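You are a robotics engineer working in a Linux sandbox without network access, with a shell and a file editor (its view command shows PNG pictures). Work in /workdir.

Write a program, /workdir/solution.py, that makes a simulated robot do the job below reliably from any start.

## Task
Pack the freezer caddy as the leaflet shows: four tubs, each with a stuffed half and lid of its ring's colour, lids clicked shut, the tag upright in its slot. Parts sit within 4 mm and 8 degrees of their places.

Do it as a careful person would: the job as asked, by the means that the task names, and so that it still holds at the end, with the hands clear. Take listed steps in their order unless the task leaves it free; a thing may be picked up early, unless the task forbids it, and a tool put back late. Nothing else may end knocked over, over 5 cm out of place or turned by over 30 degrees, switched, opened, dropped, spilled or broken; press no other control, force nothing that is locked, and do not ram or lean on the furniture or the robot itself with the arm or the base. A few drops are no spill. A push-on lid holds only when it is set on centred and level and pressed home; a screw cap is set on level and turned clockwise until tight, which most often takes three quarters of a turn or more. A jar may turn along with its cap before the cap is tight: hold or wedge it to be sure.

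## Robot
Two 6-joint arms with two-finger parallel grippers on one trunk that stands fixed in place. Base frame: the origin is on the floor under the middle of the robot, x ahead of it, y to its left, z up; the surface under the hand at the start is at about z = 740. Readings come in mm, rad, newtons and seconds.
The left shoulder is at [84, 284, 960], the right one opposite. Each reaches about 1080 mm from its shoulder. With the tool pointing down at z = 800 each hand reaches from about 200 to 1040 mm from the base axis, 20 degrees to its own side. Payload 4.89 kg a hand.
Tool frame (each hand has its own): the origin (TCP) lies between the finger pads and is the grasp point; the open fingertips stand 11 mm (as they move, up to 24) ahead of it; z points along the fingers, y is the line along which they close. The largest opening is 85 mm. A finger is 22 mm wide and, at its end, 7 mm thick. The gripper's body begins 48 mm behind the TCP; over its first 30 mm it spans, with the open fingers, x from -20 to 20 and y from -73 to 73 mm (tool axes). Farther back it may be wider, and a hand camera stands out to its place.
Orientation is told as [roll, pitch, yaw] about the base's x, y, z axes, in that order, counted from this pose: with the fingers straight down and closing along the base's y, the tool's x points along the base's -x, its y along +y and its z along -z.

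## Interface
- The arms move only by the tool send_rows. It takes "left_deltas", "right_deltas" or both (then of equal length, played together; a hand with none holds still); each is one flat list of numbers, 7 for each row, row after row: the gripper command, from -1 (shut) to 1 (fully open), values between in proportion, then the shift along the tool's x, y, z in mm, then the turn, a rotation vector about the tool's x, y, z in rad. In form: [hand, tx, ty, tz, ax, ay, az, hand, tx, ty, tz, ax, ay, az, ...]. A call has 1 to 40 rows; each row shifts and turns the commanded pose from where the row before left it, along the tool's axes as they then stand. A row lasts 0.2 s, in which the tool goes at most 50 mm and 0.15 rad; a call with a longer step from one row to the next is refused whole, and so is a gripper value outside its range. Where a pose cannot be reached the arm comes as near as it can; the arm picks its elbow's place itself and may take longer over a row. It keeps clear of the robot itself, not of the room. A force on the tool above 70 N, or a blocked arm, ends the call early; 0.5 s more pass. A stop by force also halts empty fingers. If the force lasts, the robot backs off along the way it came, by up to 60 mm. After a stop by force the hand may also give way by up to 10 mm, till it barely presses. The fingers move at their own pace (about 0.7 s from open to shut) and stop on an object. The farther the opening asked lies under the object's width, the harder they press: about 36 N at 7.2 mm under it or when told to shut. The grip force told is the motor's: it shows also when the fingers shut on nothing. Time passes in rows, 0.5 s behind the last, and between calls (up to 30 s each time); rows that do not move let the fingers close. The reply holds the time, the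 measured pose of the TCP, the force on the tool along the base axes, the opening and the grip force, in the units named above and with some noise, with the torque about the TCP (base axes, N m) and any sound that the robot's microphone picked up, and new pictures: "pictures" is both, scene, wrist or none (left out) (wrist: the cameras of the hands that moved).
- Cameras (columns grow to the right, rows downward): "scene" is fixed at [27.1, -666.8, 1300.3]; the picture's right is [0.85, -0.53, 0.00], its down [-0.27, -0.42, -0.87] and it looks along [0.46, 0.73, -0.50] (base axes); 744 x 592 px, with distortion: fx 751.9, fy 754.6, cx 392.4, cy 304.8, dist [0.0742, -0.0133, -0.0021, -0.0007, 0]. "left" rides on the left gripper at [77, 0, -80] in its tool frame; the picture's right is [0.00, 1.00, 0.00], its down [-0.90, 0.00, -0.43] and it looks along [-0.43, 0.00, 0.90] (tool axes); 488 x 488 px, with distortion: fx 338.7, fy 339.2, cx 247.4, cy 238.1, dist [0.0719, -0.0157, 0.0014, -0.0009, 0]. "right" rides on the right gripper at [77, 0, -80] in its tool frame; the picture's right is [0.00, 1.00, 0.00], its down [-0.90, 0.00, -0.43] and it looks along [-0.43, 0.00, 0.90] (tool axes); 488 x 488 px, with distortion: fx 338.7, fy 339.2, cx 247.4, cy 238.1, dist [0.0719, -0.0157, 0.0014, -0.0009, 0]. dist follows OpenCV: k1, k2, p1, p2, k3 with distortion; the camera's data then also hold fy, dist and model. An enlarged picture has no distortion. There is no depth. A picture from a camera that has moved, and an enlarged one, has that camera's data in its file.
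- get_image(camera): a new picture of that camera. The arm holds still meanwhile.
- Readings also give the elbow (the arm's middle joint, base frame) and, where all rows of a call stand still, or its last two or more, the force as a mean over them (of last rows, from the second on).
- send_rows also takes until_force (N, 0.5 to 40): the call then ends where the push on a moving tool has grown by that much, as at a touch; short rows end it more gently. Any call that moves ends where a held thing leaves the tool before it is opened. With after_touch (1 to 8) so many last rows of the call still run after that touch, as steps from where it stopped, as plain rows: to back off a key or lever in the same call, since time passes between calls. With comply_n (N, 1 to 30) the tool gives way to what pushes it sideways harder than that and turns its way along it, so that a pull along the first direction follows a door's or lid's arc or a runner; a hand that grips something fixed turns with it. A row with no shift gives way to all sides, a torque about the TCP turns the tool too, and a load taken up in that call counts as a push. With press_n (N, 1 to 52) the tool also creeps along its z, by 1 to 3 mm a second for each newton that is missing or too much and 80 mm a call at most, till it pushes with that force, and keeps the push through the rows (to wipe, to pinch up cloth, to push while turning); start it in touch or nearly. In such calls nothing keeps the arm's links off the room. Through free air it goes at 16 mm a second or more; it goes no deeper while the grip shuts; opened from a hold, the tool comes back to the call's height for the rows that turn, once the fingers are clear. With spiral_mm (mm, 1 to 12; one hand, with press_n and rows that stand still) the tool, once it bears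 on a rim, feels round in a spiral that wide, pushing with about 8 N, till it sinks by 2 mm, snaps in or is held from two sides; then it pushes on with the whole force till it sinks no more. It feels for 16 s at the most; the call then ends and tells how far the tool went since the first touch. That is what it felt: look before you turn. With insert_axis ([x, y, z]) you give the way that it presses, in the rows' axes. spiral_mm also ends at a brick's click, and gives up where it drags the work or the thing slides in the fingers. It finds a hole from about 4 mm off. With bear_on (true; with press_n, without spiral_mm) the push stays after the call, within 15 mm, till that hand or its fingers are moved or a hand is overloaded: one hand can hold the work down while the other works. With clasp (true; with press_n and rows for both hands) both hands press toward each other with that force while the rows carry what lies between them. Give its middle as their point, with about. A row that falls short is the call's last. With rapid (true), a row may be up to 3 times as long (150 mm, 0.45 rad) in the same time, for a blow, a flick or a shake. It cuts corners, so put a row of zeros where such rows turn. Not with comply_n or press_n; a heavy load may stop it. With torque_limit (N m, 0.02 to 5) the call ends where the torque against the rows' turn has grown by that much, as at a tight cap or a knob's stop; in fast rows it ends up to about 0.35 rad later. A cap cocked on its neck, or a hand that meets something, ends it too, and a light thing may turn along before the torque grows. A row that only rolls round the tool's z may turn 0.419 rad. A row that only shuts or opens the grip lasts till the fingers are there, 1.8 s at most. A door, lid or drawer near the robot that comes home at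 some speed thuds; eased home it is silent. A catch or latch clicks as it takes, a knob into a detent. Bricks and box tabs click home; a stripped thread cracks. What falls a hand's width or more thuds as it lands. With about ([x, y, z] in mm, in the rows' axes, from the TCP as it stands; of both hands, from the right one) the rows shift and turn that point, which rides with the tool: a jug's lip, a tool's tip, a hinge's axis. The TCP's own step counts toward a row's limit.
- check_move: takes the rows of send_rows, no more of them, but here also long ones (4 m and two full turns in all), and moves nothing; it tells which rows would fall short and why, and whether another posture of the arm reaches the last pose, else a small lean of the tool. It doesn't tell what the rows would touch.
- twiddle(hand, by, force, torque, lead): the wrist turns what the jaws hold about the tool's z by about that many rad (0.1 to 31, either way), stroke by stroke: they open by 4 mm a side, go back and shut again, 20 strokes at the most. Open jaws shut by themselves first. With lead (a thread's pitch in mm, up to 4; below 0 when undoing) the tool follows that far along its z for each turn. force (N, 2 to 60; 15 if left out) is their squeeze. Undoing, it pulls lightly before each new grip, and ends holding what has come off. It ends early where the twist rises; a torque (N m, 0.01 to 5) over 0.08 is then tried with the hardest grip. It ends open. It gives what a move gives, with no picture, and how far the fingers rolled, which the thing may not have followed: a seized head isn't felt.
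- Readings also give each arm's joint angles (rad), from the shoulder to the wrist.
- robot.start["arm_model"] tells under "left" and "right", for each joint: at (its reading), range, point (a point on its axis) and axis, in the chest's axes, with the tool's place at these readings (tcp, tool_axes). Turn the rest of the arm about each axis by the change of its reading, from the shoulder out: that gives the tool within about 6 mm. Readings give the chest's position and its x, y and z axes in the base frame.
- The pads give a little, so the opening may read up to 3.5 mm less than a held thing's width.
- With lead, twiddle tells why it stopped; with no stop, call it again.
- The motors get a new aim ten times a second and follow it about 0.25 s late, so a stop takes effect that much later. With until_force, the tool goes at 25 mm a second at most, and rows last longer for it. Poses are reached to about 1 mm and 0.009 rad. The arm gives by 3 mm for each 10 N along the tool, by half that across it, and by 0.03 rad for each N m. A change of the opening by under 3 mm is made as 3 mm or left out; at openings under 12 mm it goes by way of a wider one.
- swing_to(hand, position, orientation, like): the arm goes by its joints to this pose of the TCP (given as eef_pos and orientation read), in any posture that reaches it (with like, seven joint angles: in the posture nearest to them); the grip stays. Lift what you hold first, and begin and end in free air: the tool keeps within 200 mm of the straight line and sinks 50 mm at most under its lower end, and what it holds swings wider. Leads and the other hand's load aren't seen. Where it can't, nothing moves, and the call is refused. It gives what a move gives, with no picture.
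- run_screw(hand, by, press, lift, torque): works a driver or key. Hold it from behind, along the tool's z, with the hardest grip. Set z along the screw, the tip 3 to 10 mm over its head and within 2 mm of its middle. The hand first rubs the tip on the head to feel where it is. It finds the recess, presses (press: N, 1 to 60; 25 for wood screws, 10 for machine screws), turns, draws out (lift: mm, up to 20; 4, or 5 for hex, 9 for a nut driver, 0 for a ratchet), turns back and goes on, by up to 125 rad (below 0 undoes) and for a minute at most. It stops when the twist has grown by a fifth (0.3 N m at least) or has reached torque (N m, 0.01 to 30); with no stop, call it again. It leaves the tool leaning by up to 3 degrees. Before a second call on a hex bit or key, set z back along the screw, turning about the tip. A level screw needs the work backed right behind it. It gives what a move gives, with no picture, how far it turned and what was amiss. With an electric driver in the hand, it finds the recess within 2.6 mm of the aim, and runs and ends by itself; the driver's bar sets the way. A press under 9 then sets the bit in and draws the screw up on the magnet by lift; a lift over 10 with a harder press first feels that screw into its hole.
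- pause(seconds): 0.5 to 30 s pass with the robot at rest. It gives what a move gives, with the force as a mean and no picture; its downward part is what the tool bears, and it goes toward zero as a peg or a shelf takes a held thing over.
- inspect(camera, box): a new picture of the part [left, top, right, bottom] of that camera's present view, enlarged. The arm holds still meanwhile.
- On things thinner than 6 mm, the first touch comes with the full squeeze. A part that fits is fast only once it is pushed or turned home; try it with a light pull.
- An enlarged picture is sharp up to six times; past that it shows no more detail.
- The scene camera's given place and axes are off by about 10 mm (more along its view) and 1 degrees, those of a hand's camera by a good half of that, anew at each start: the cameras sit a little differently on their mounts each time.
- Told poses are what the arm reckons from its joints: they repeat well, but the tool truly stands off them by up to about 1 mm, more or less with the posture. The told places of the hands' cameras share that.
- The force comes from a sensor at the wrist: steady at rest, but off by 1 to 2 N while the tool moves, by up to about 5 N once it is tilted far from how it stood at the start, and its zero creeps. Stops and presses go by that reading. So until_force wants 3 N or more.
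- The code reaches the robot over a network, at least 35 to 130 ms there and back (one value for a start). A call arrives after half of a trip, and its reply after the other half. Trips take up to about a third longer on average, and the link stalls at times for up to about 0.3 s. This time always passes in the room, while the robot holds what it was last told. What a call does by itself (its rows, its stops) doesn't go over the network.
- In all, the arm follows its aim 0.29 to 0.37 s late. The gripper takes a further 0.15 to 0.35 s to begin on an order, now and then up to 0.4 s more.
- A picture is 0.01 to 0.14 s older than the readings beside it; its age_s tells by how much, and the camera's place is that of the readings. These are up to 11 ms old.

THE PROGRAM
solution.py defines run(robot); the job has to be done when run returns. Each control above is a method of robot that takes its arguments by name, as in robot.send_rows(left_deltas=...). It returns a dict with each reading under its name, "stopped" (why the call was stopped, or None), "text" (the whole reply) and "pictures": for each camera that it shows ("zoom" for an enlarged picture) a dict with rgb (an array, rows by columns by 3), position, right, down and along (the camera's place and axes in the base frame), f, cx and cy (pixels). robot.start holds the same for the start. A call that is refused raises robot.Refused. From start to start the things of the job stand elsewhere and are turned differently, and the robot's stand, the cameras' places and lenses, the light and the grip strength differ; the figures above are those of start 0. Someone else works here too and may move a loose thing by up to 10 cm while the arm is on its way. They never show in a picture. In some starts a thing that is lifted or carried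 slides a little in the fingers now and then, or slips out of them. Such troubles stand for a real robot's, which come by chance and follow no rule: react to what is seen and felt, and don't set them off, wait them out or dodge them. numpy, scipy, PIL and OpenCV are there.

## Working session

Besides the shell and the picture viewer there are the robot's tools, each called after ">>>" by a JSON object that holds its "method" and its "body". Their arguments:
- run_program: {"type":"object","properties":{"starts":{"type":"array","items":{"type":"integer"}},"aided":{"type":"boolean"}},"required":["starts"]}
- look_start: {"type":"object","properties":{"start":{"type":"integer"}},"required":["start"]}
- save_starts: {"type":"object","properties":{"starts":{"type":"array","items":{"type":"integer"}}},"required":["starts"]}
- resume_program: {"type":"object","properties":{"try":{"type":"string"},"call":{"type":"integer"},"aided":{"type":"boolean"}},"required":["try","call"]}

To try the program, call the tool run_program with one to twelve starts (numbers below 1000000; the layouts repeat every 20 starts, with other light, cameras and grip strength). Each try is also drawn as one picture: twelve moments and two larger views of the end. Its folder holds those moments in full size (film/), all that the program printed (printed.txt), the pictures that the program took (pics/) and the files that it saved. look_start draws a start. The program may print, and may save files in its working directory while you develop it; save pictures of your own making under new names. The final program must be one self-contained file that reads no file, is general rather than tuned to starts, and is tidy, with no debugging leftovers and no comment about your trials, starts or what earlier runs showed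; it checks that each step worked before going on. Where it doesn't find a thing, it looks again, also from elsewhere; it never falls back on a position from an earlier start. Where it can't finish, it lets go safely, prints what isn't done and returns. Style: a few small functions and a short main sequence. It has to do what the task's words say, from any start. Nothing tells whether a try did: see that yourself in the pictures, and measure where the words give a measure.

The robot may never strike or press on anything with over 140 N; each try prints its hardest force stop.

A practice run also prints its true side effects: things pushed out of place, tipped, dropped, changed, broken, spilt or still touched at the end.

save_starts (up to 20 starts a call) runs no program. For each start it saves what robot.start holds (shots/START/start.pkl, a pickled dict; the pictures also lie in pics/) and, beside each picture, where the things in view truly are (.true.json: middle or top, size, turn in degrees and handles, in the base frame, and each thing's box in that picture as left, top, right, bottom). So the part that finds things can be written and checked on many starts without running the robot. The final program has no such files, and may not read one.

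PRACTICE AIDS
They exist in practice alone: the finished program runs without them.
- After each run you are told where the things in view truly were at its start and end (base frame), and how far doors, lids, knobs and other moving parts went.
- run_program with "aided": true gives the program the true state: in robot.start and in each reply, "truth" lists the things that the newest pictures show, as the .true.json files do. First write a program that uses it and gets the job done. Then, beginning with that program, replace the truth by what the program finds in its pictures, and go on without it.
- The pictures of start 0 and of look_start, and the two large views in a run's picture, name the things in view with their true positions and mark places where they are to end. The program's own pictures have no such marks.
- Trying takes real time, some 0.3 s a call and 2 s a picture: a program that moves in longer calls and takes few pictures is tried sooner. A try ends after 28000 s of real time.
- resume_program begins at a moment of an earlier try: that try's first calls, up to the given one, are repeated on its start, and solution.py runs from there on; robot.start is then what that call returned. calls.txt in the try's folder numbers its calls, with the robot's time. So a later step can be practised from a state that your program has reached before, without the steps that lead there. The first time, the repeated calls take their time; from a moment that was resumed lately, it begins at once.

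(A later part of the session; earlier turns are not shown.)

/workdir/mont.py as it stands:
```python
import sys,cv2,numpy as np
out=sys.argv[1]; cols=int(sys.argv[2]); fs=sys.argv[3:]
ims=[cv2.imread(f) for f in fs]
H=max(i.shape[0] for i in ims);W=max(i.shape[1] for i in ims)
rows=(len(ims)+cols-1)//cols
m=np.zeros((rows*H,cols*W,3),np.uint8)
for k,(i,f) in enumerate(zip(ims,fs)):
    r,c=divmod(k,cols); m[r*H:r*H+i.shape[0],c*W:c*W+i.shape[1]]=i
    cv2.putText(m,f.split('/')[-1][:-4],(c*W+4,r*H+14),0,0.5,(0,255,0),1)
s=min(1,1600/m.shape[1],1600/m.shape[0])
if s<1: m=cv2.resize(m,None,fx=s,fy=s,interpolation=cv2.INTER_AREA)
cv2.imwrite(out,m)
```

View /workdir/my/m1.png

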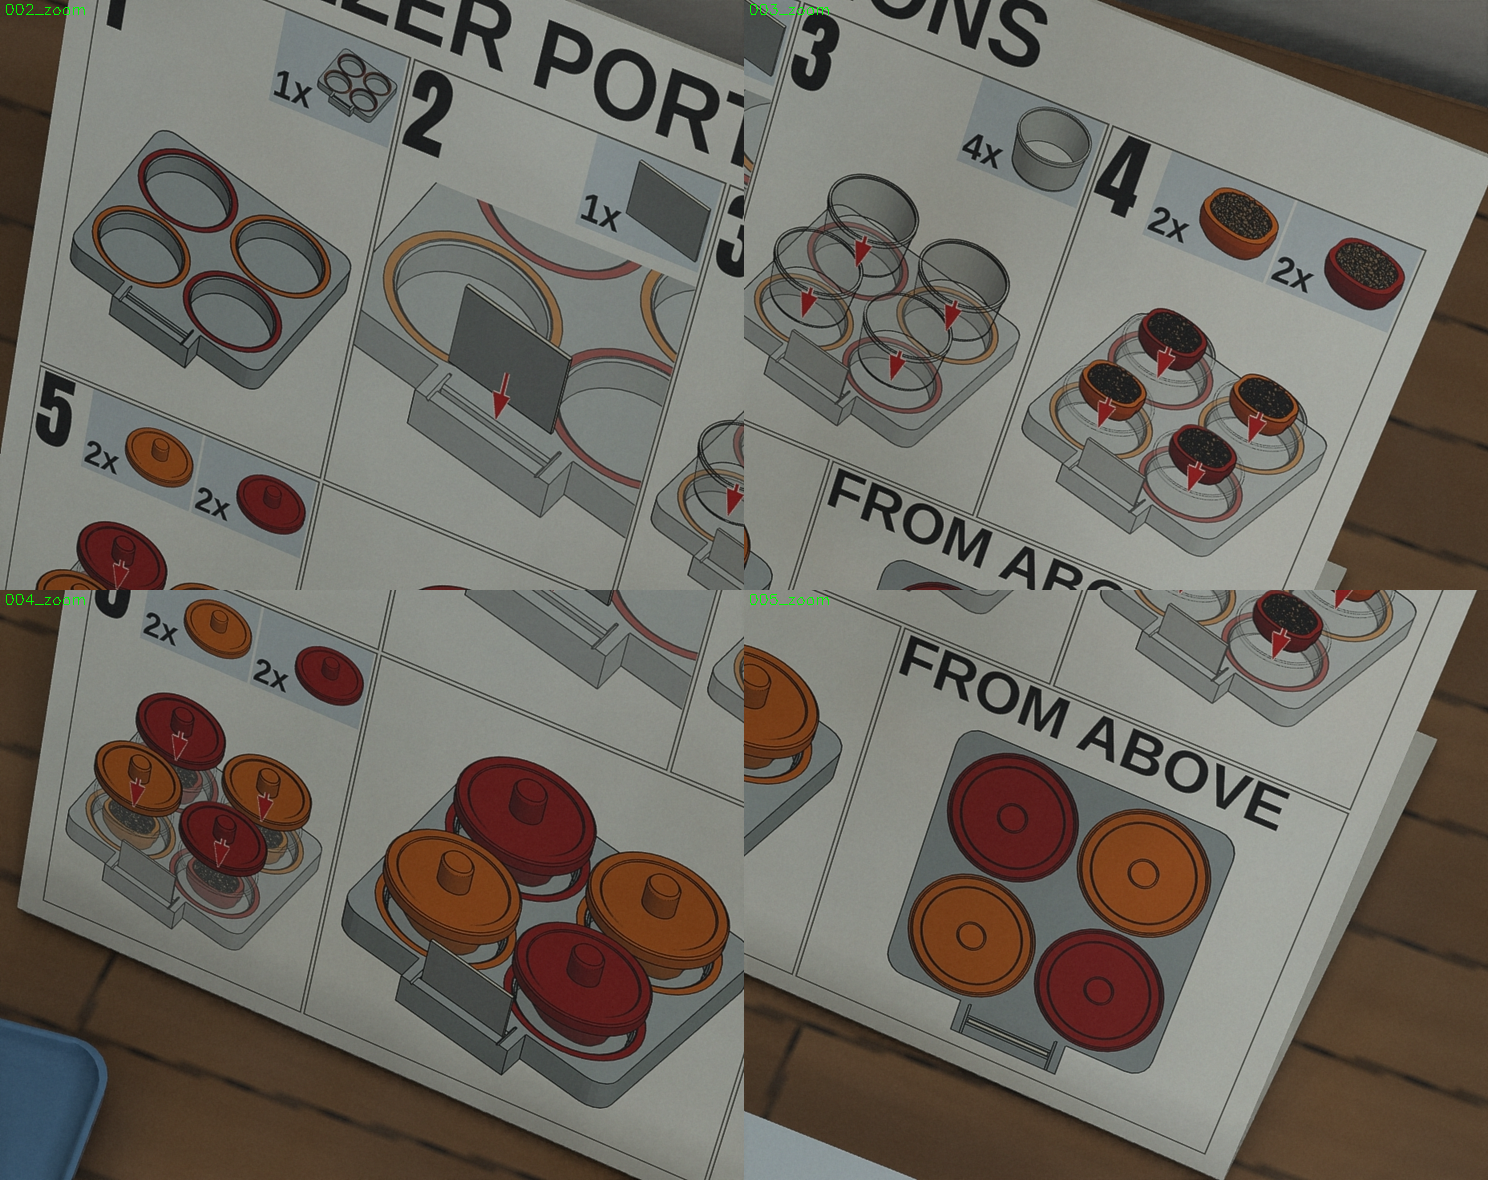

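View /workdir/my/m2.png

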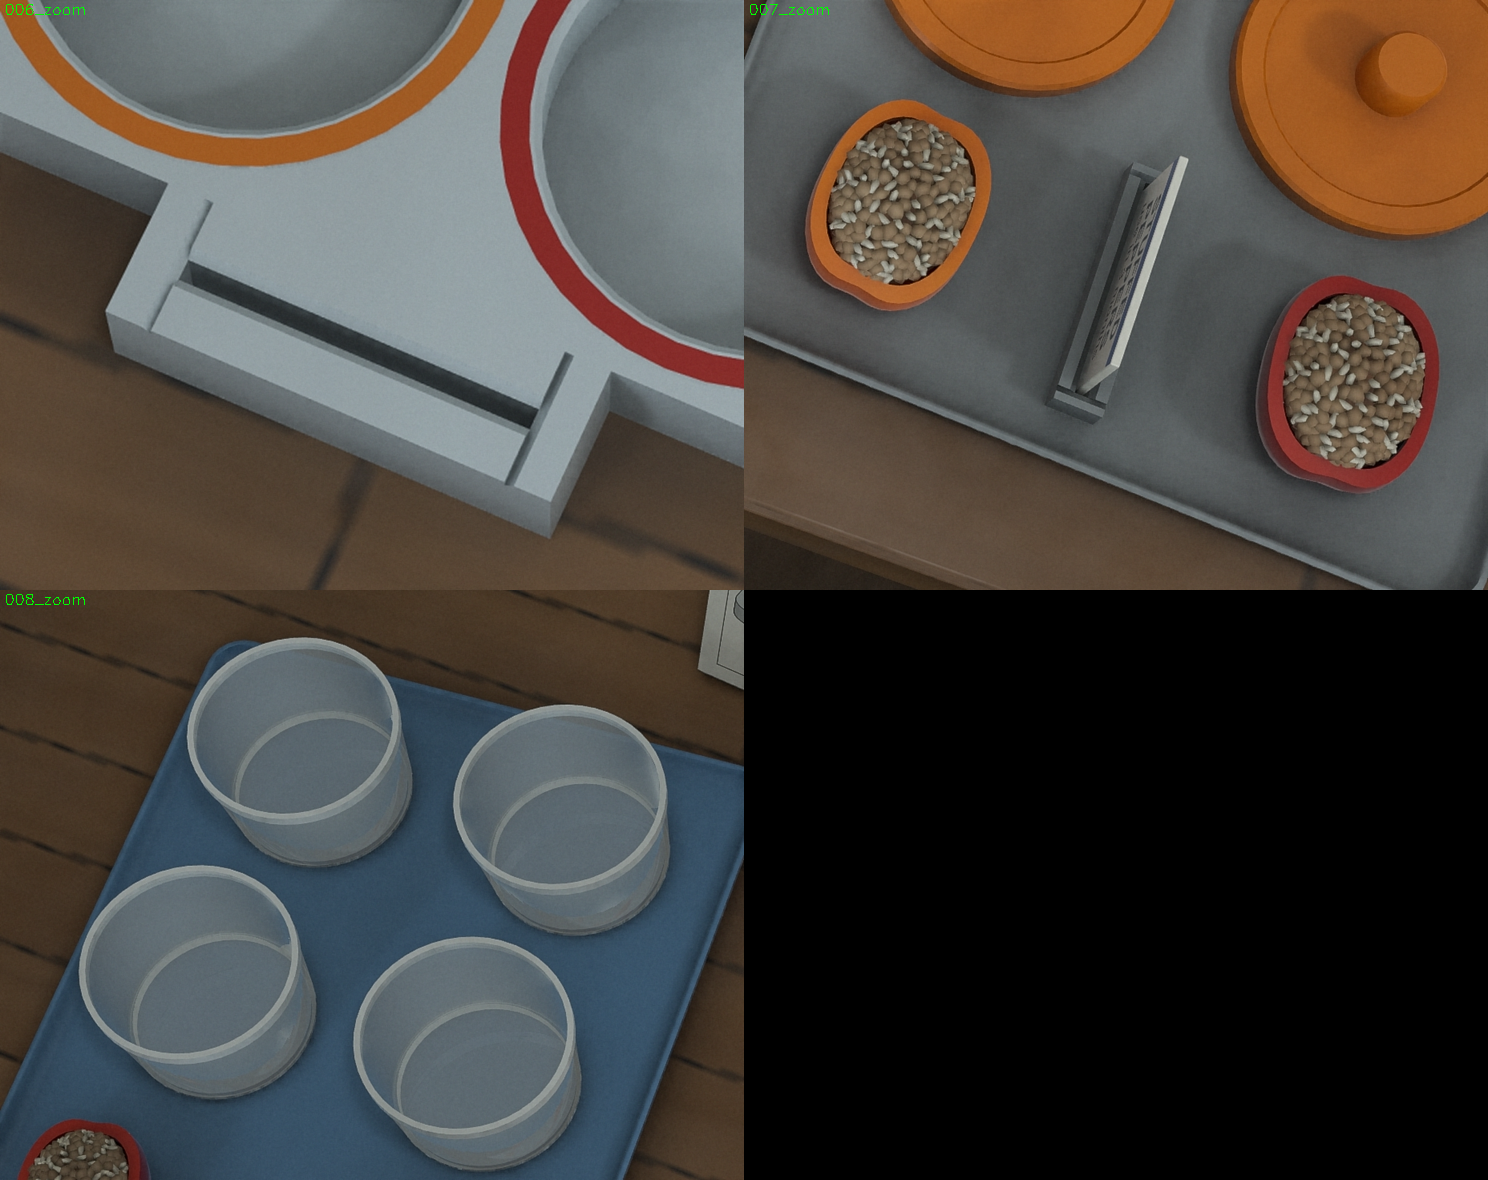

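View /workdir/my/m3.png

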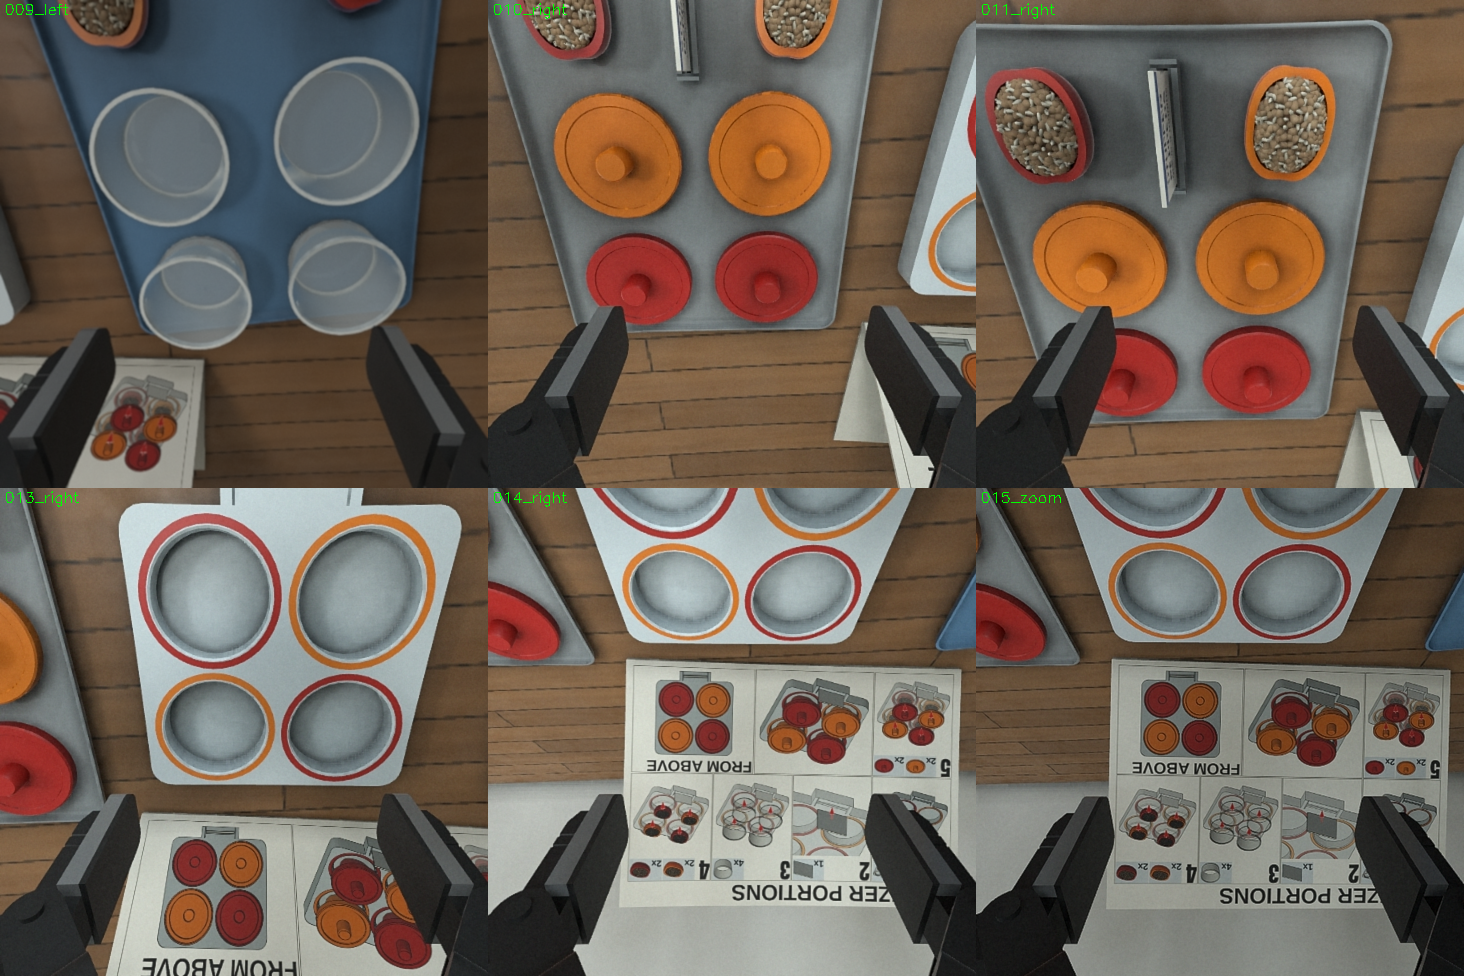

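View /workdir/runs/002_start2/film.png

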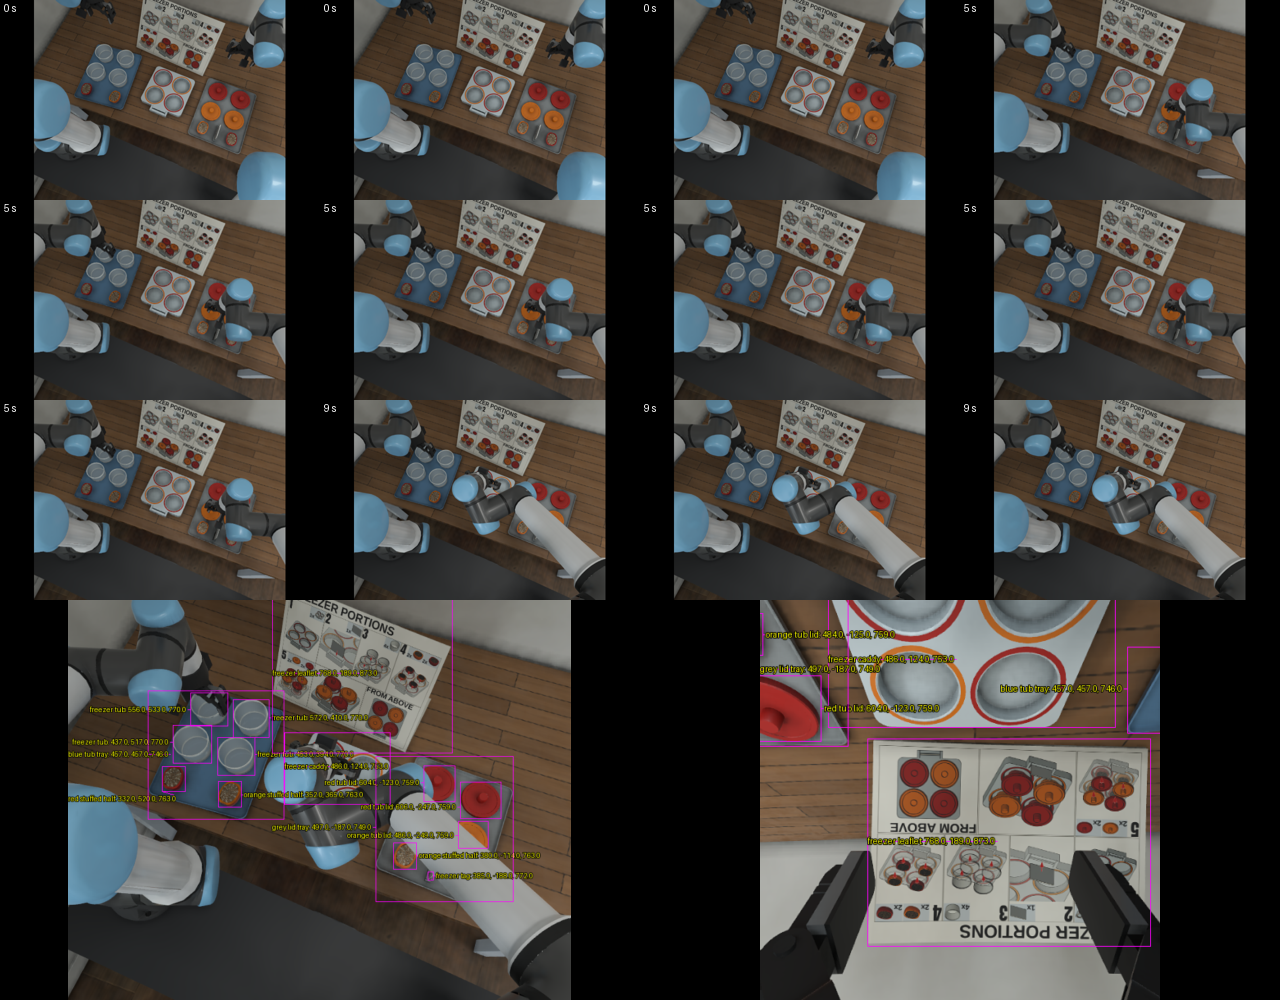

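>>> {"method": "look_start", "body": {"start": 17}}

```text
time_s: 0.0
left_eef_pos: [655.4, 290.2, 1030.9]
left_orientation: [0.0, 0.0, 0.0]
left_ft_force: [0.0, 0.0, 0.0]
left_torque: [0.0, 0.0, 0.0]
left_opening: 85.3
left_grip_force: 0.1
left_joint angles: [-0.007, 0.272, 0.0, 1.546, 1.82, 1.571, -0.007]
left_elbow: [174.9, 414.0, 1369.1]
right_eef_pos: [526.1, -192.6, 1087.9]
right_orientation: [0.002, 0.0, 0.0]
right_ft_force: [0.0, 0.0, 0.0]
right_torque: [0.0, 0.0, 0.0]
right_opening: 85.3
right_grip_force: 0.0
right_joint angles: [0.192, 0.031, 0.0, 1.681, 1.71, 1.569, 0.192]
right_elbow: [71.1, -410.9, 1384.9]
chest position: [-0.1, -0.0, 960.0]
chest axes: [[1.0, 0.0, 0.0], [0.0, 1.0, 0.0], [0.0, 0.0, 1.0]]
pictures: runs/003_start17/pics/000_scene.png, runs/003_start17/pics/000_right.png, runs/003_start17/pics/000_left.png
```

```bash
cd /workdir; cat > probe_lib.py <<'EOF'
import numpy as np, pickle, cv2
from scipy.spatial.transform import Rotation as Rot
R0=np.diag([-1.,1,-1])
def rot(rpy): return Rot.from_euler('xyz',rpy).as_matrix()@R0
def rows(p0,Ra,p1,Rb,g,step=40):
    rv=Rot.from_matrix(Ra.T@Rb).as_rotvec()
    n=int(max(1,np.ceil(np.linalg.norm(p1-p0)/step),np.ceil(np.linalg.norm(rv)/0.14)))
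    out=[];R=Ra
    for i in range(n):
        out+=[g]+list(R.T@(p1-p0)/n)+list(rv/n)
        R=R@Rot.from_rotvec(rv/n).as_matrix()
    return [float(x) for x in out]
def proj(pic,P):
    d=np.array(P,float)-pic['position']
    z=d@pic['along']; x=d@pic['right']/z; y=d@pic['down']/z
    if 'dist' in pic:
        k1,k2,p1,p2,k3=pic['dist']; r2=x*x+y*y; k=1+k1*r2+k2*r2*r2
        x,y=x*k+2*p1*x*y+p2*(r2+2*x*x), y*k+p1*(r2+2*y*y)+2*p2*x*y
    return np.array([pic['f']*x+pic['cx'],pic.get('fy',pic['f'])*y+pic['cy']])
class P:
    def __init__(s,robot): s.r=robot; s.s=robot.start; s.n=0
    def go(s,h,p,rpy,g=1,step=40,**k):
        s.s=s.r.send_rows(**{h+'_deltas':rows(np.array(s.s[h+'_eef_pos']),rot(s.s[h+'_orientation']),np.array(p,float),rot(rpy),g,step)},**k)
        s.show(h,p)
        return s.s
    def show(s,h,p=None):
        r=s.s
        print(h,p,'->',r['time_s'],r[h+'_eef_pos'],r[h+'_orientation'],'F',r[h+'_ft_force'],'T',r[h+'_torque'],'op',r[h+'_opening'],r[h+'_grip_force'],r['stopped'],[ (k,v) for k,v in r.items() if 'sound' in k or 'heard' in k])
    def zoom(s,h,P,half):
        pic=s.r.get_image(camera=h)['pictures'][h]
        u,v=proj(pic,P); H,W=pic['rgb'].shape[:2]
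        u=np.clip(u,half,W-half-1);v=np.clip(v,half,H-half-1)
        return s.r.inspect(camera=h,box=[int(u-half),int(v-half),int(u+half),int(v+half)])['pictures']['zoom']
EOF
cp probe_lib.py solution.py; cat >> solution.py <<'EOF'
def run(robot):
    p=P(robot)
    p.go('left',[480,600,1000],[0,0,0])
    p.go('right',[450,-100,1000],[0,0,0])
    p.go('right',[620,80,1000],[0,-0.6,0])
    p.zoom('right',[790,50,920],75)
    p.zoom('right',[790,50,920],150)
    p.go('right',[450,120,900],[0,0,0])
    p.go('right',[370,120,830],[0,0,0])
    p.zoom('right',[372,126,766],110)
    p.go('right',[370,120,900],[0,0,0])
    p.go('right',[300,-190,900],[0,0,0])
    p.go('right',[270,-190,800],[0,-0.85,0])
    p.zoom('right',[385,-188,772],80)
    p.zoom('right',[380,-114,763],70)
    p.zoom('right',[484,-125,759],70)
    p.go('left',[240,450,900],[0,0,0])
    p.go('left',[270,430,800],[0,-0.85,0])
    p.zoom('left',[453,394,770],80)
    p.zoom('left',[352,365,763],80)
EOF
```

```text
(no output)
```

>>> {"method": "run_program", "body": {"starts": [2]}}

```text
start 2: the program ran to its end; ended at 18 s after 26 calls; force stops 0; side effects: none; picture: runs/004_start2/film.png
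truly, at the start (base frame, mm): freezer caddy middle [486.0, 124.0, 753.0], turned -91.0 degrees; freezer tub middle [556.0, 533.0, 770.0], turned -83.0 degrees; red stuffed half middle [332.0, 520.0, 763.0], turned 15.0 degrees; freezer tub middle [572.0, 410.0, 770.0], turned -83.0 degrees; orange stuffed half middle [380.0, -114.0, 763.0], turned -5.0 degrees; freezer tub middle [437.0, 517.0, 770.0], turned -83.0 degrees; orange stuffed half middle [352.0, 365.0, 763.0], turned -2.0 degrees; freezer tub middle [453.0, 394.0, 770.0], turned -83.0 degrees; red stuffed half middle [382.0, -263.0, 763.0], turned 6.0 degrees; freezer tag middle [385.0, -188.0, 772.0], turned 1.0 degrees; red tub lid middle [604.0, -123.0, 759.0], turned -89.0 degrees; orange tub lid middle [484.0, -125.0, 759.0], turned -89.0 degrees; orange tub lid middle [486.0, -249.0, 759.0], turned -89.0 degrees; red tub lid middle [606.0, -247.0, 759.0], turned -89.0 degrees; grey lid tray middle [497.0, -187.0, 749.0], turned -89.0 degrees; blue tub tray middle [457.0, 457.0, 746.0], turned -83.0 degrees
truly, at the end (base frame, mm): freezer caddy middle [486.0, 124.0, 753.0], turned -91.0 degrees; freezer tub middle [556.0, 533.0, 770.0], turned -83.0 degrees; red stuffed half middle [332.0, 520.0, 763.0], turned 15.0 degrees; freezer tub middle [572.0, 410.0, 770.0], turned -83.0 degrees; orange stuffed half middle [380.0, -114.0, 763.0], turned -5.0 degrees; freezer tub middle [437.0, 517.0, 770.0], turned -83.0 degrees; orange stuffed half middle [352.0, 365.0, 763.0], turned -2.0 degrees; freezer tub middle [453.0, 394.0, 770.0], turned -83.0 degrees; red stuffed half middle [382.0, -263.0, 763.0], turned 6.0 degrees; freezer tag middle [385.0, -188.0, 772.0], turned 1.0 degrees; red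 tub lid middle [604.0, -123.0, 759.0], turned -89.0 degrees; orange tub lid middle [484.0, -125.0, 759.0], turned -89.0 degrees; orange tub lid middle [486.0, -249.0, 759.0], turned -89.0 degrees; red tub lid middle [606.0, -247.0, 759.0], turned -89.0 degrees; grey lid tray middle [497.0, -187.0, 749.0], turned -89.0 degrees; blue tub tray middle [457.0, 457.0, 746.0], turned -83.0 degrees
left [480, 600, 1000] -> 1.7 [479.9, 601.1, 999.9] [-0.004, -0.002, 0.0] F [1.0, -0.7, 0.0] T [0.1, 0.13, 0.0] op 85.2 0.0 None []
right [450, -100, 1000] -> 3.5 [449.4, -100.1, 1000.1] [0.0, -0.003, 0.0] F [0.1, 0.0, 0.4] T [0.01, 0.02, 0.0] op 85.2 0.0 None []
right [620, 80, 1000] -> 5.6 [620.3, 80.3, 999.8] [-0.002, -0.595, -0.002] F [-0.2, -0.3, 1.2] T [0.03, 0.04, 0.05] op 85.2 0.1 None []
right [450, 120, 900] -> 7.7 [450.6, 119.4, 899.6] [-0.002, -0.005, 0.002] F [0.2, -0.1, 0.4] T [0.02, 0.03, 0.0] op 85.2 0.0 None []
right [370, 120, 830] -> 9.0 [369.6, 120.4, 830.2] [0.007, 0.0, 0.002] F [0.0, 0.3, 0.2] T [-0.05, 0.02, 0.01] op 85.2 0.0 None []
right [370, 120, 900] -> 10.2 [369.9, 119.9, 899.8] [-0.004, 0.005, 0.001] F [0.1, -0.1, 0.2] T [0.01, 0.01, -0.02] op 85.2 0.1 None []
right [300, -190, 900] -> 12.7 [299.3, -189.0, 899.3] [0.0, -0.004, -0.001] F [-0.1, 0.8, -0.2] T [-0.1, -0.02, 0.0] op 85.2 0.1 None []
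right [270, -190, 800] -> 14.2 [284.4, -189.1, 849.4] [-0.002, -0.43, -0.002] F [0.1, -0.6, 0.7] T [0.09, 0.04, 0.08] op 85.2 0.1 None []
left [240, 450, 900] -> 16.9 [257.2, 459.6, 906.3] [0.0, -0.002, 0.0] F [0.8, -0.2, 0.6] T [0.02, 0.12, 0.01] op 85.2 0.1 None []
left [270, 430, 800] -> 17.8 [257.3, 459.8, 906.6] [0.0, 0.0, 0.0] F [0.8, -0.1, 0.7] T [0.02, 0.12, 0.02] op 85.2 0.1 None []
```

```bash
cd /workdir; P=runs/004_start2/pics; ls $P | grep png; python3 mont.py my/m1.png 3 $P/*zoom.png
```

```text
000_left.png
000_right.png
000_scene.png
005_right.png
006_zoom.png
007_right.png
008_zoom.png
011_right.png
012_zoom.png
017_right.png
018_zoom.png
019_right.png
020_zoom.png
021_right.png
022_zoom.png
026_left.png
027_zoom.png
028_left.png
029_zoom.png
```

View /workdir/my/m1.png

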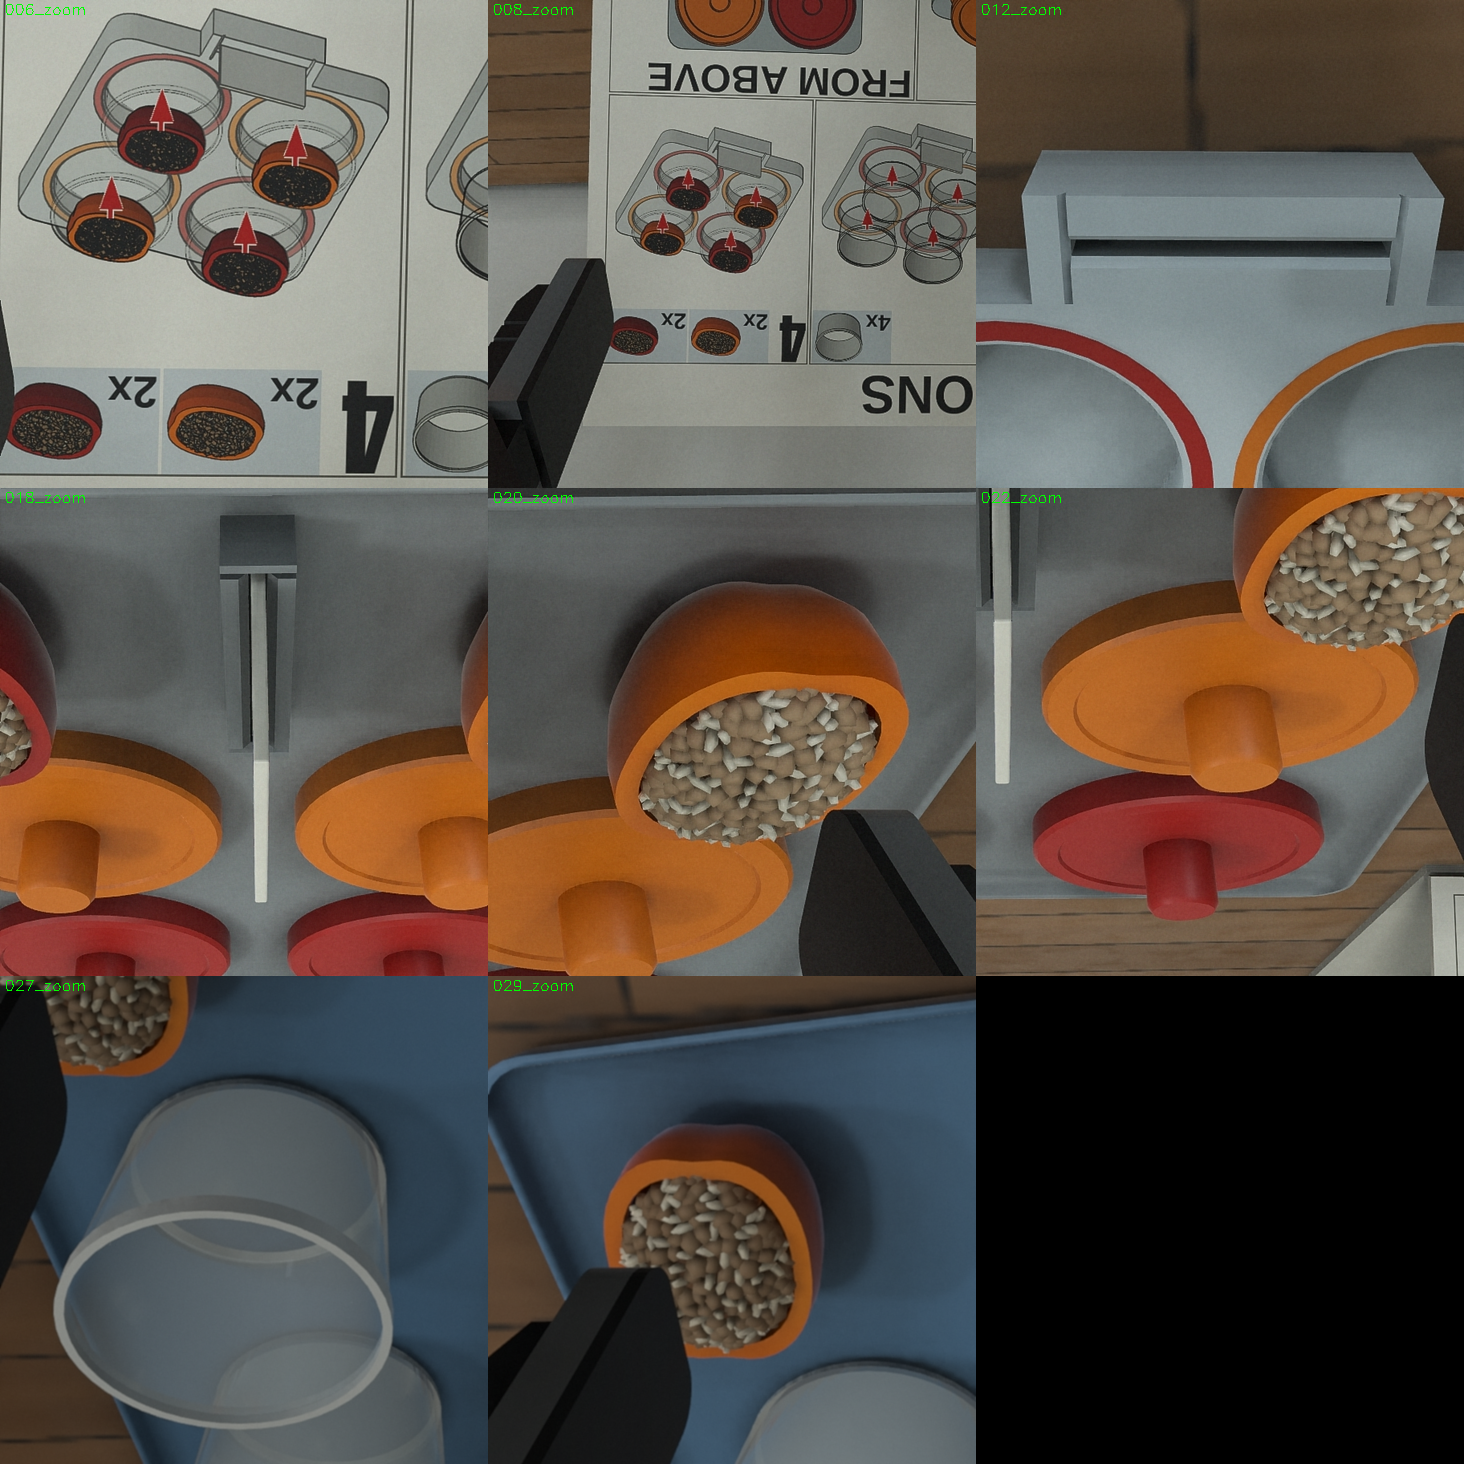

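```bash
cd /workdir; python3 -c "
import json,glob
S=set()
for f in glob.glob('shots/*/pics/*.true.json'):
    for t in json.load(open(f))['things']: S.add((t['name'],tuple(t['size']),tuple(t['foot_top_z']),t['tilt'],tuple(t.keys())))
for s in sorted(S): print(s)
"
cp probe_lib.py solution.py; cat >> solution.py <<'EOF'
def run(robot):
    p=P(robot)
    T={}
    for t in robot.start['truth']: T.setdefault(t['name'],[]).append(t)
    c=np.array(T['freezer caddy'][0]['centre'])
    def look(h,pos,yaw,g=1):
        p.go(h,pos,[0,0,yaw],g)
        for k in range(2):
            p.s=robot.send_rows(**{h+'_deltas':[g,0,0,0,0,0,0]}); p.show(h)
        robot.get_image(camera=h)
    p.go('left',[480,500,1050],[0,0,0])
    for h,away in (('right',[480,-250,1050]),('left',[480,500,1050])):
        p.go(h,[c[0],c[1],1050],[0,0,0])
        for yaw in (0,1.5,-1.5):
            look(h,[c[0],c[1],970],yaw)
        for dx,dy,yaw in ((-50,50,-1.5),(-50,-50,0),(-100,0,1.5)):
            look(h,[c[0]+dx,c[1]+dy,860],yaw)
        p.go(h,[c[0],c[1],1050],[0,0,0])
        p.go(h,away,[0,0,0])
        if h=='right':
            look(h,[480,-180,1050],0)
            look(h,[385,-188,860],0)
            look(h,[385,-188,860],1.2)
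            look(h,[380,-114,840],0)
            look(h,[380,-114,840],-1.5,0)
            look(h,[484,-125,840],0,-1)
            look(h,[484,-125,840],1.5,0.5)
            p.go(h,away,[0,0,0])
        else:
            look(h,[450,450,1050],0)
            look(h,[453,394,880],0)
            look(h,[453,394,880],1.5)
            look(h,[453,394,880],-1.5)
            look(h,[352,365,850],0)
EOF
```

```text
('blue tub tray', (270.0, 340.0, 12.0), (740.0, 752.0), 0, ('name', 'centre', 'size', 'yaw', 'tilt', 'foot_top_z'))
('blue tub tray', (270.0, 340.0, 12.0), (740.0, 752.0), 0, ('name', 'centre', 'size', 'yaw', 'tilt', 'foot_top_z', 'box'))
('freezer caddy', (230.0, 250.0, 26.0), (740.0, 766.0), 0, ('name', 'centre', 'size', 'yaw', 'tilt', 'foot_top_z'))
('freezer caddy', (230.0, 250.0, 26.0), (740.0, 766.0), 0, ('name', 'centre', 'size', 'yaw', 'tilt', 'foot_top_z', 'box'))
('freezer leaflet', (420.0, 193.0, 265.0), (740.0, 1005.0), 0, ('name', 'centre', 'size', 'yaw', 'tilt', 'foot_top_z', 'box'))
('freezer tag', (70.0, 3.0, 56.0), (744.0, 800.0), 0, ('name', 'centre', 'size', 'yaw', 'tilt', 'foot_top_z'))
('freezer tag', (70.0, 3.0, 56.0), (744.0, 800.0), 0, ('name', 'centre', 'size', 'yaw', 'tilt', 'foot_top_z', 'box'))
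('freezer tub', (92.0, 92.0, 52.0), (744.0, 796.0), 0, ('name', 'centre', 'size', 'yaw', 'tilt', 'foot_top_z'))
('freezer tub', (92.0, 92.0, 52.0), (744.0, 796.0), 0, ('name', 'centre', 'size', 'yaw', 'tilt', 'foot_top_z', 'box'))
('grey lid tray', (270.0, 340.0, 18.0), (740.0, 758.0), 0, ('name', 'centre', 'size', 'yaw', 'tilt', 'foot_top_z'))
('grey lid tray', (270.0, 340.0, 18.0), (740.0, 758.0), 0, ('name', 'centre', 'size', 'yaw', 'tilt', 'foot_top_z', 'box'))
('orange stuffed half', (68.0, 52.0, 39.0), (744.0, 783.0), 0, ('name', 'centre', 'size', 'yaw', 'tilt', 'foot_top_z'))
('orange stuffed half', (68.0, 52.0, 39.0), (744.0, 783.0), 0, ('name', 'centre', 'size', 'yaw', 'tilt', 'foot_top_z', 'box'))
('orange tub lid', (101.0, 101.0, 30.0), (744.0, 774.0), 0, ('name', 'centre', 'size', 'yaw', 'tilt', 'foot_top_z'))
('orange tub lid', (101.0, 101.0, 30.0), (744.0, 774.0), 0, ('name', 'centre', 'size', 'yaw', 'tilt', 'foot_top_z', 'box'))
('red stuffed half', (68.0, 52.0, 39.0), (744.0, 783.0), 0, ('name', 'centre', 'size', 'yaw', 'tilt', 'foot_top_z'))
('red stuffed half', (68.0, 52.0, 39.0), (744.0, 783.0), 0, ('name', 'centre', 'size', 'yaw', 'tilt', 'foot_top_z', 'box'))
('red stuffed half', (68.0, 52.0, 39.0), (744.0, 784.0), 1, ('name', 'centre', 'size', 'yaw', 'tilt', 'foot_top_z'))
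('red stuffed half', (68.0, 52.0, 39.0), (744.0, 784.0), 1, ('name', 'centre', 'size', 'yaw', 'tilt', 'foot_top_z', 'box'))
('red tub lid', (101.0, 101.0, 30.0), (744.0, 774.0), 0, ('name', 'centre', 'size', 'yaw', 'tilt', 'foot_top_z'))
('red tub lid', (101.0, 101.0, 30.0), (744.0, 774.0), 0, ('name', 'centre', 'size', 'yaw', 'tilt', 'foot_top_z', 'box'))
```

>>> {"method": "run_program", "body": {"starts": [2], "aided": true}}

```text
start 2: the program ran to its end; ended at 130 s after 104 calls; force stops 0; side effects: none; picture: runs/005_start2/film.png
truly, at the start (base frame, mm): freezer caddy middle [486.0, 124.0, 753.0], turned -91.0 degrees; freezer tub middle [556.0, 533.0, 770.0], turned -83.0 degrees; red stuffed half middle [332.0, 520.0, 763.0], turned 15.0 degrees; freezer tub middle [572.0, 410.0, 770.0], turned -83.0 degrees; orange stuffed half middle [380.0, -114.0, 763.0], turned -5.0 degrees; freezer tub middle [437.0, 517.0, 770.0], turned -83.0 degrees; orange stuffed half middle [352.0, 365.0, 763.0], turned -2.0 degrees; freezer tub middle [453.0, 394.0, 770.0], turned -83.0 degrees; red stuffed half middle [382.0, -263.0, 763.0], turned 6.0 degrees; freezer tag middle [385.0, -188.0, 772.0], turned 1.0 degrees; red tub lid middle [604.0, -123.0, 759.0], turned -89.0 degrees; orange tub lid middle [484.0, -125.0, 759.0], turned -89.0 degrees; orange tub lid middle [486.0, -249.0, 759.0], turned -89.0 degrees; red tub lid middle [606.0, -247.0, 759.0], turned -89.0 degrees; grey lid tray middle [497.0, -187.0, 749.0], turned -89.0 degrees; blue tub tray middle [457.0, 457.0, 746.0], turned -83.0 degrees
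truly, at the end (base frame, mm): freezer caddy middle [486.0, 124.0, 753.0], turned -91.0 degrees; freezer tub middle [556.0, 533.0, 770.0], turned -83.0 degrees; red stuffed half middle [332.0, 520.0, 763.0], turned 15.0 degrees; freezer tub middle [572.0, 410.0, 770.0], turned -83.0 degrees; orange stuffed half middle [380.0, -114.0, 763.0], turned -5.0 degrees; freezer tub middle [437.0, 517.0, 770.0], turned -83.0 degrees; orange stuffed half middle [352.0, 365.0, 763.0], turned -2.0 degrees; freezer tub middle [453.0, 394.0, 770.0], turned -83.0 degrees; red stuffed half middle [382.0, -263.0, 763.0], turned 6.0 degrees; freezer tag middle [385.0, -188.0, 772.0], turned 1.0 degrees; red tub lid middle [604.0, -123.0, 759.0], turned -89.0 degrees; orange tub lid middle [484.0, -125.0, 759.0], turned -89.0 degrees; orange tub lid middle [486.0, -249.0, 759.0], turned -89.0 degrees; red tub lid middle [606.0, -247.0, 759.0], turned -89.0 degrees; blue tub tray middle [457.0, 457.0, 746.0], turned -83.0 degrees; grey lid tray middle [497.0, -187.0, 749.0], turned -89.0 degrees
] F [0.3, -0.5, 0.0] T [0.06, 0.03, 0.02] op 85.2 0.0 None []
left None -> 100.1 [385.9, 124.0, 860.3] [0.002, -0.002, 1.499] F [0.2, -0.7, 0.2] T [0.09, 0.01, 0.01] op 85.2 0.1 None []
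left None -> 101.0 [385.9, 124.0, 860.3] [0.002, -0.002, 1.499] F [0.5, -0.4, 0.2] T [0.05, 0.06, 0.02] op 85.2 0.0 None []
left [np.float64(486.0), np.float64(124.0), 1050] -> 104.0 [485.9, 124.4, 1050.2] [0.003, 0.0, 0.0] F [0.0, 0.4, 0.3] T [-0.08, 0.0, 0.0] op 85.2 0.1 None []
left [480, 500, 1050] -> 106.8 [478.7, 500.5, 1048.5] [-0.004, 0.0, 0.002] F [-0.1, -0.4, 0.3] T [0.05, -0.01, 0.02] op 85.2 0.1 None []
left [450, 450, 1050] -> 107.9 [450.2, 449.2, 1049.9] [-0.002, 0.0, 0.002] F [0.9, 0.3, 0.7] T [-0.07, 0.14, 0.02] op 85.2 0.1 None []
left None -> 108.8 [450.4, 449.3, 1050.0] [-0.004, 0.0, 0.002] F [1.0, 0.6, 0.5] T [-0.08, 0.16, 0.02] op 85.2 0.1 None []
left None -> 109.7 [450.4, 449.3, 1050.0] [-0.004, 0.0, 0.002] F [1.2, 0.8, 0.6] T [-0.12, 0.18, 0.02] op 85.2 0.1 None []
left [453, 394, 880] -> 111.5 [452.3, 394.9, 880.3] [0.005, 0.002, 0.002] F [0.2, 0.1, 0.7] T [-0.02, 0.01, 0.02] op 85.2 0.1 None []
left None -> 112.4 [452.4, 395.0, 880.3] [0.004, 0.002, 0.002] F [0.0, 0.0, 0.7] T [-0.01, -0.01, 0.01] op 85.2 0.0 None []
left None -> 113.3 [452.4, 395.0, 880.3] [0.004, 0.002, 0.002] F [0.2, 0.1, 0.8] T [-0.02, 0.03, 0.02] op 85.2 0.0 None []
left [453, 394, 880] -> 116.3 [453.2, 394.0, 880.1] [0.0, 0.002, 1.494] F [0.2, 0.1, 0.1] T [-0.03, 0.04, 0.01] op 85.2 0.1 None []
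left None -> 117.2 [453.2, 394.0, 880.1] [0.0, 0.002, 1.493] F [0.2, 0.0, 0.3] T [-0.03, 0.05, 0.02] op 85.2 0.0 None []
left None -> 118.1 [453.2, 394.0, 880.1] [0.0, 0.002, 1.493] F [0.3, 0.0, 0.3] T [-0.02, 0.05, 0.02] op 85.2 0.1 None []
left [453, 394, 880] -> 123.3 [453.2, 393.7, 880.2] [0.002, 0.007, -1.496] F [0.5, -0.6, -0.3] T [0.08, 0.08, 0.01] op 85.2 0.0 None []
left None -> 124.2 [453.2, 393.7, 880.1] [0.002, 0.007, -1.494] F [0.4, -0.6, -0.2] T [0.08, 0.06, 0.01] op 85.2 0.0 None []
left None -> 125.1 [453.2, 393.7, 880.1] [0.002, 0.007, -1.494] F [0.4, -0.7, -0.2] T [0.09, 0.06, 0.02] op 85.2 0.0 None []
left [352, 365, 850] -> 128.1 [352.5, 365.5, 850.8] [-0.002, 0.0, 0.002] F [1.1, -0.8, 0.2] T [0.12, 0.17, 0.02] op 85.2 0.0 None []
left None -> 129.0 [352.6, 365.5, 850.8] [-0.002, 0.0, 0.0] F [1.3, -0.6, 0.4] T [0.09, 0.19, 0.02] op 85.2 0.1 None []
left None -> 129.9 [352.6, 365.5, 850.8] [-0.002, 0.0, 0.0] F [1.3, -0.5, 0.4] T [0.07, 0.19, 0.02] op 85.2 0.1 None []
```

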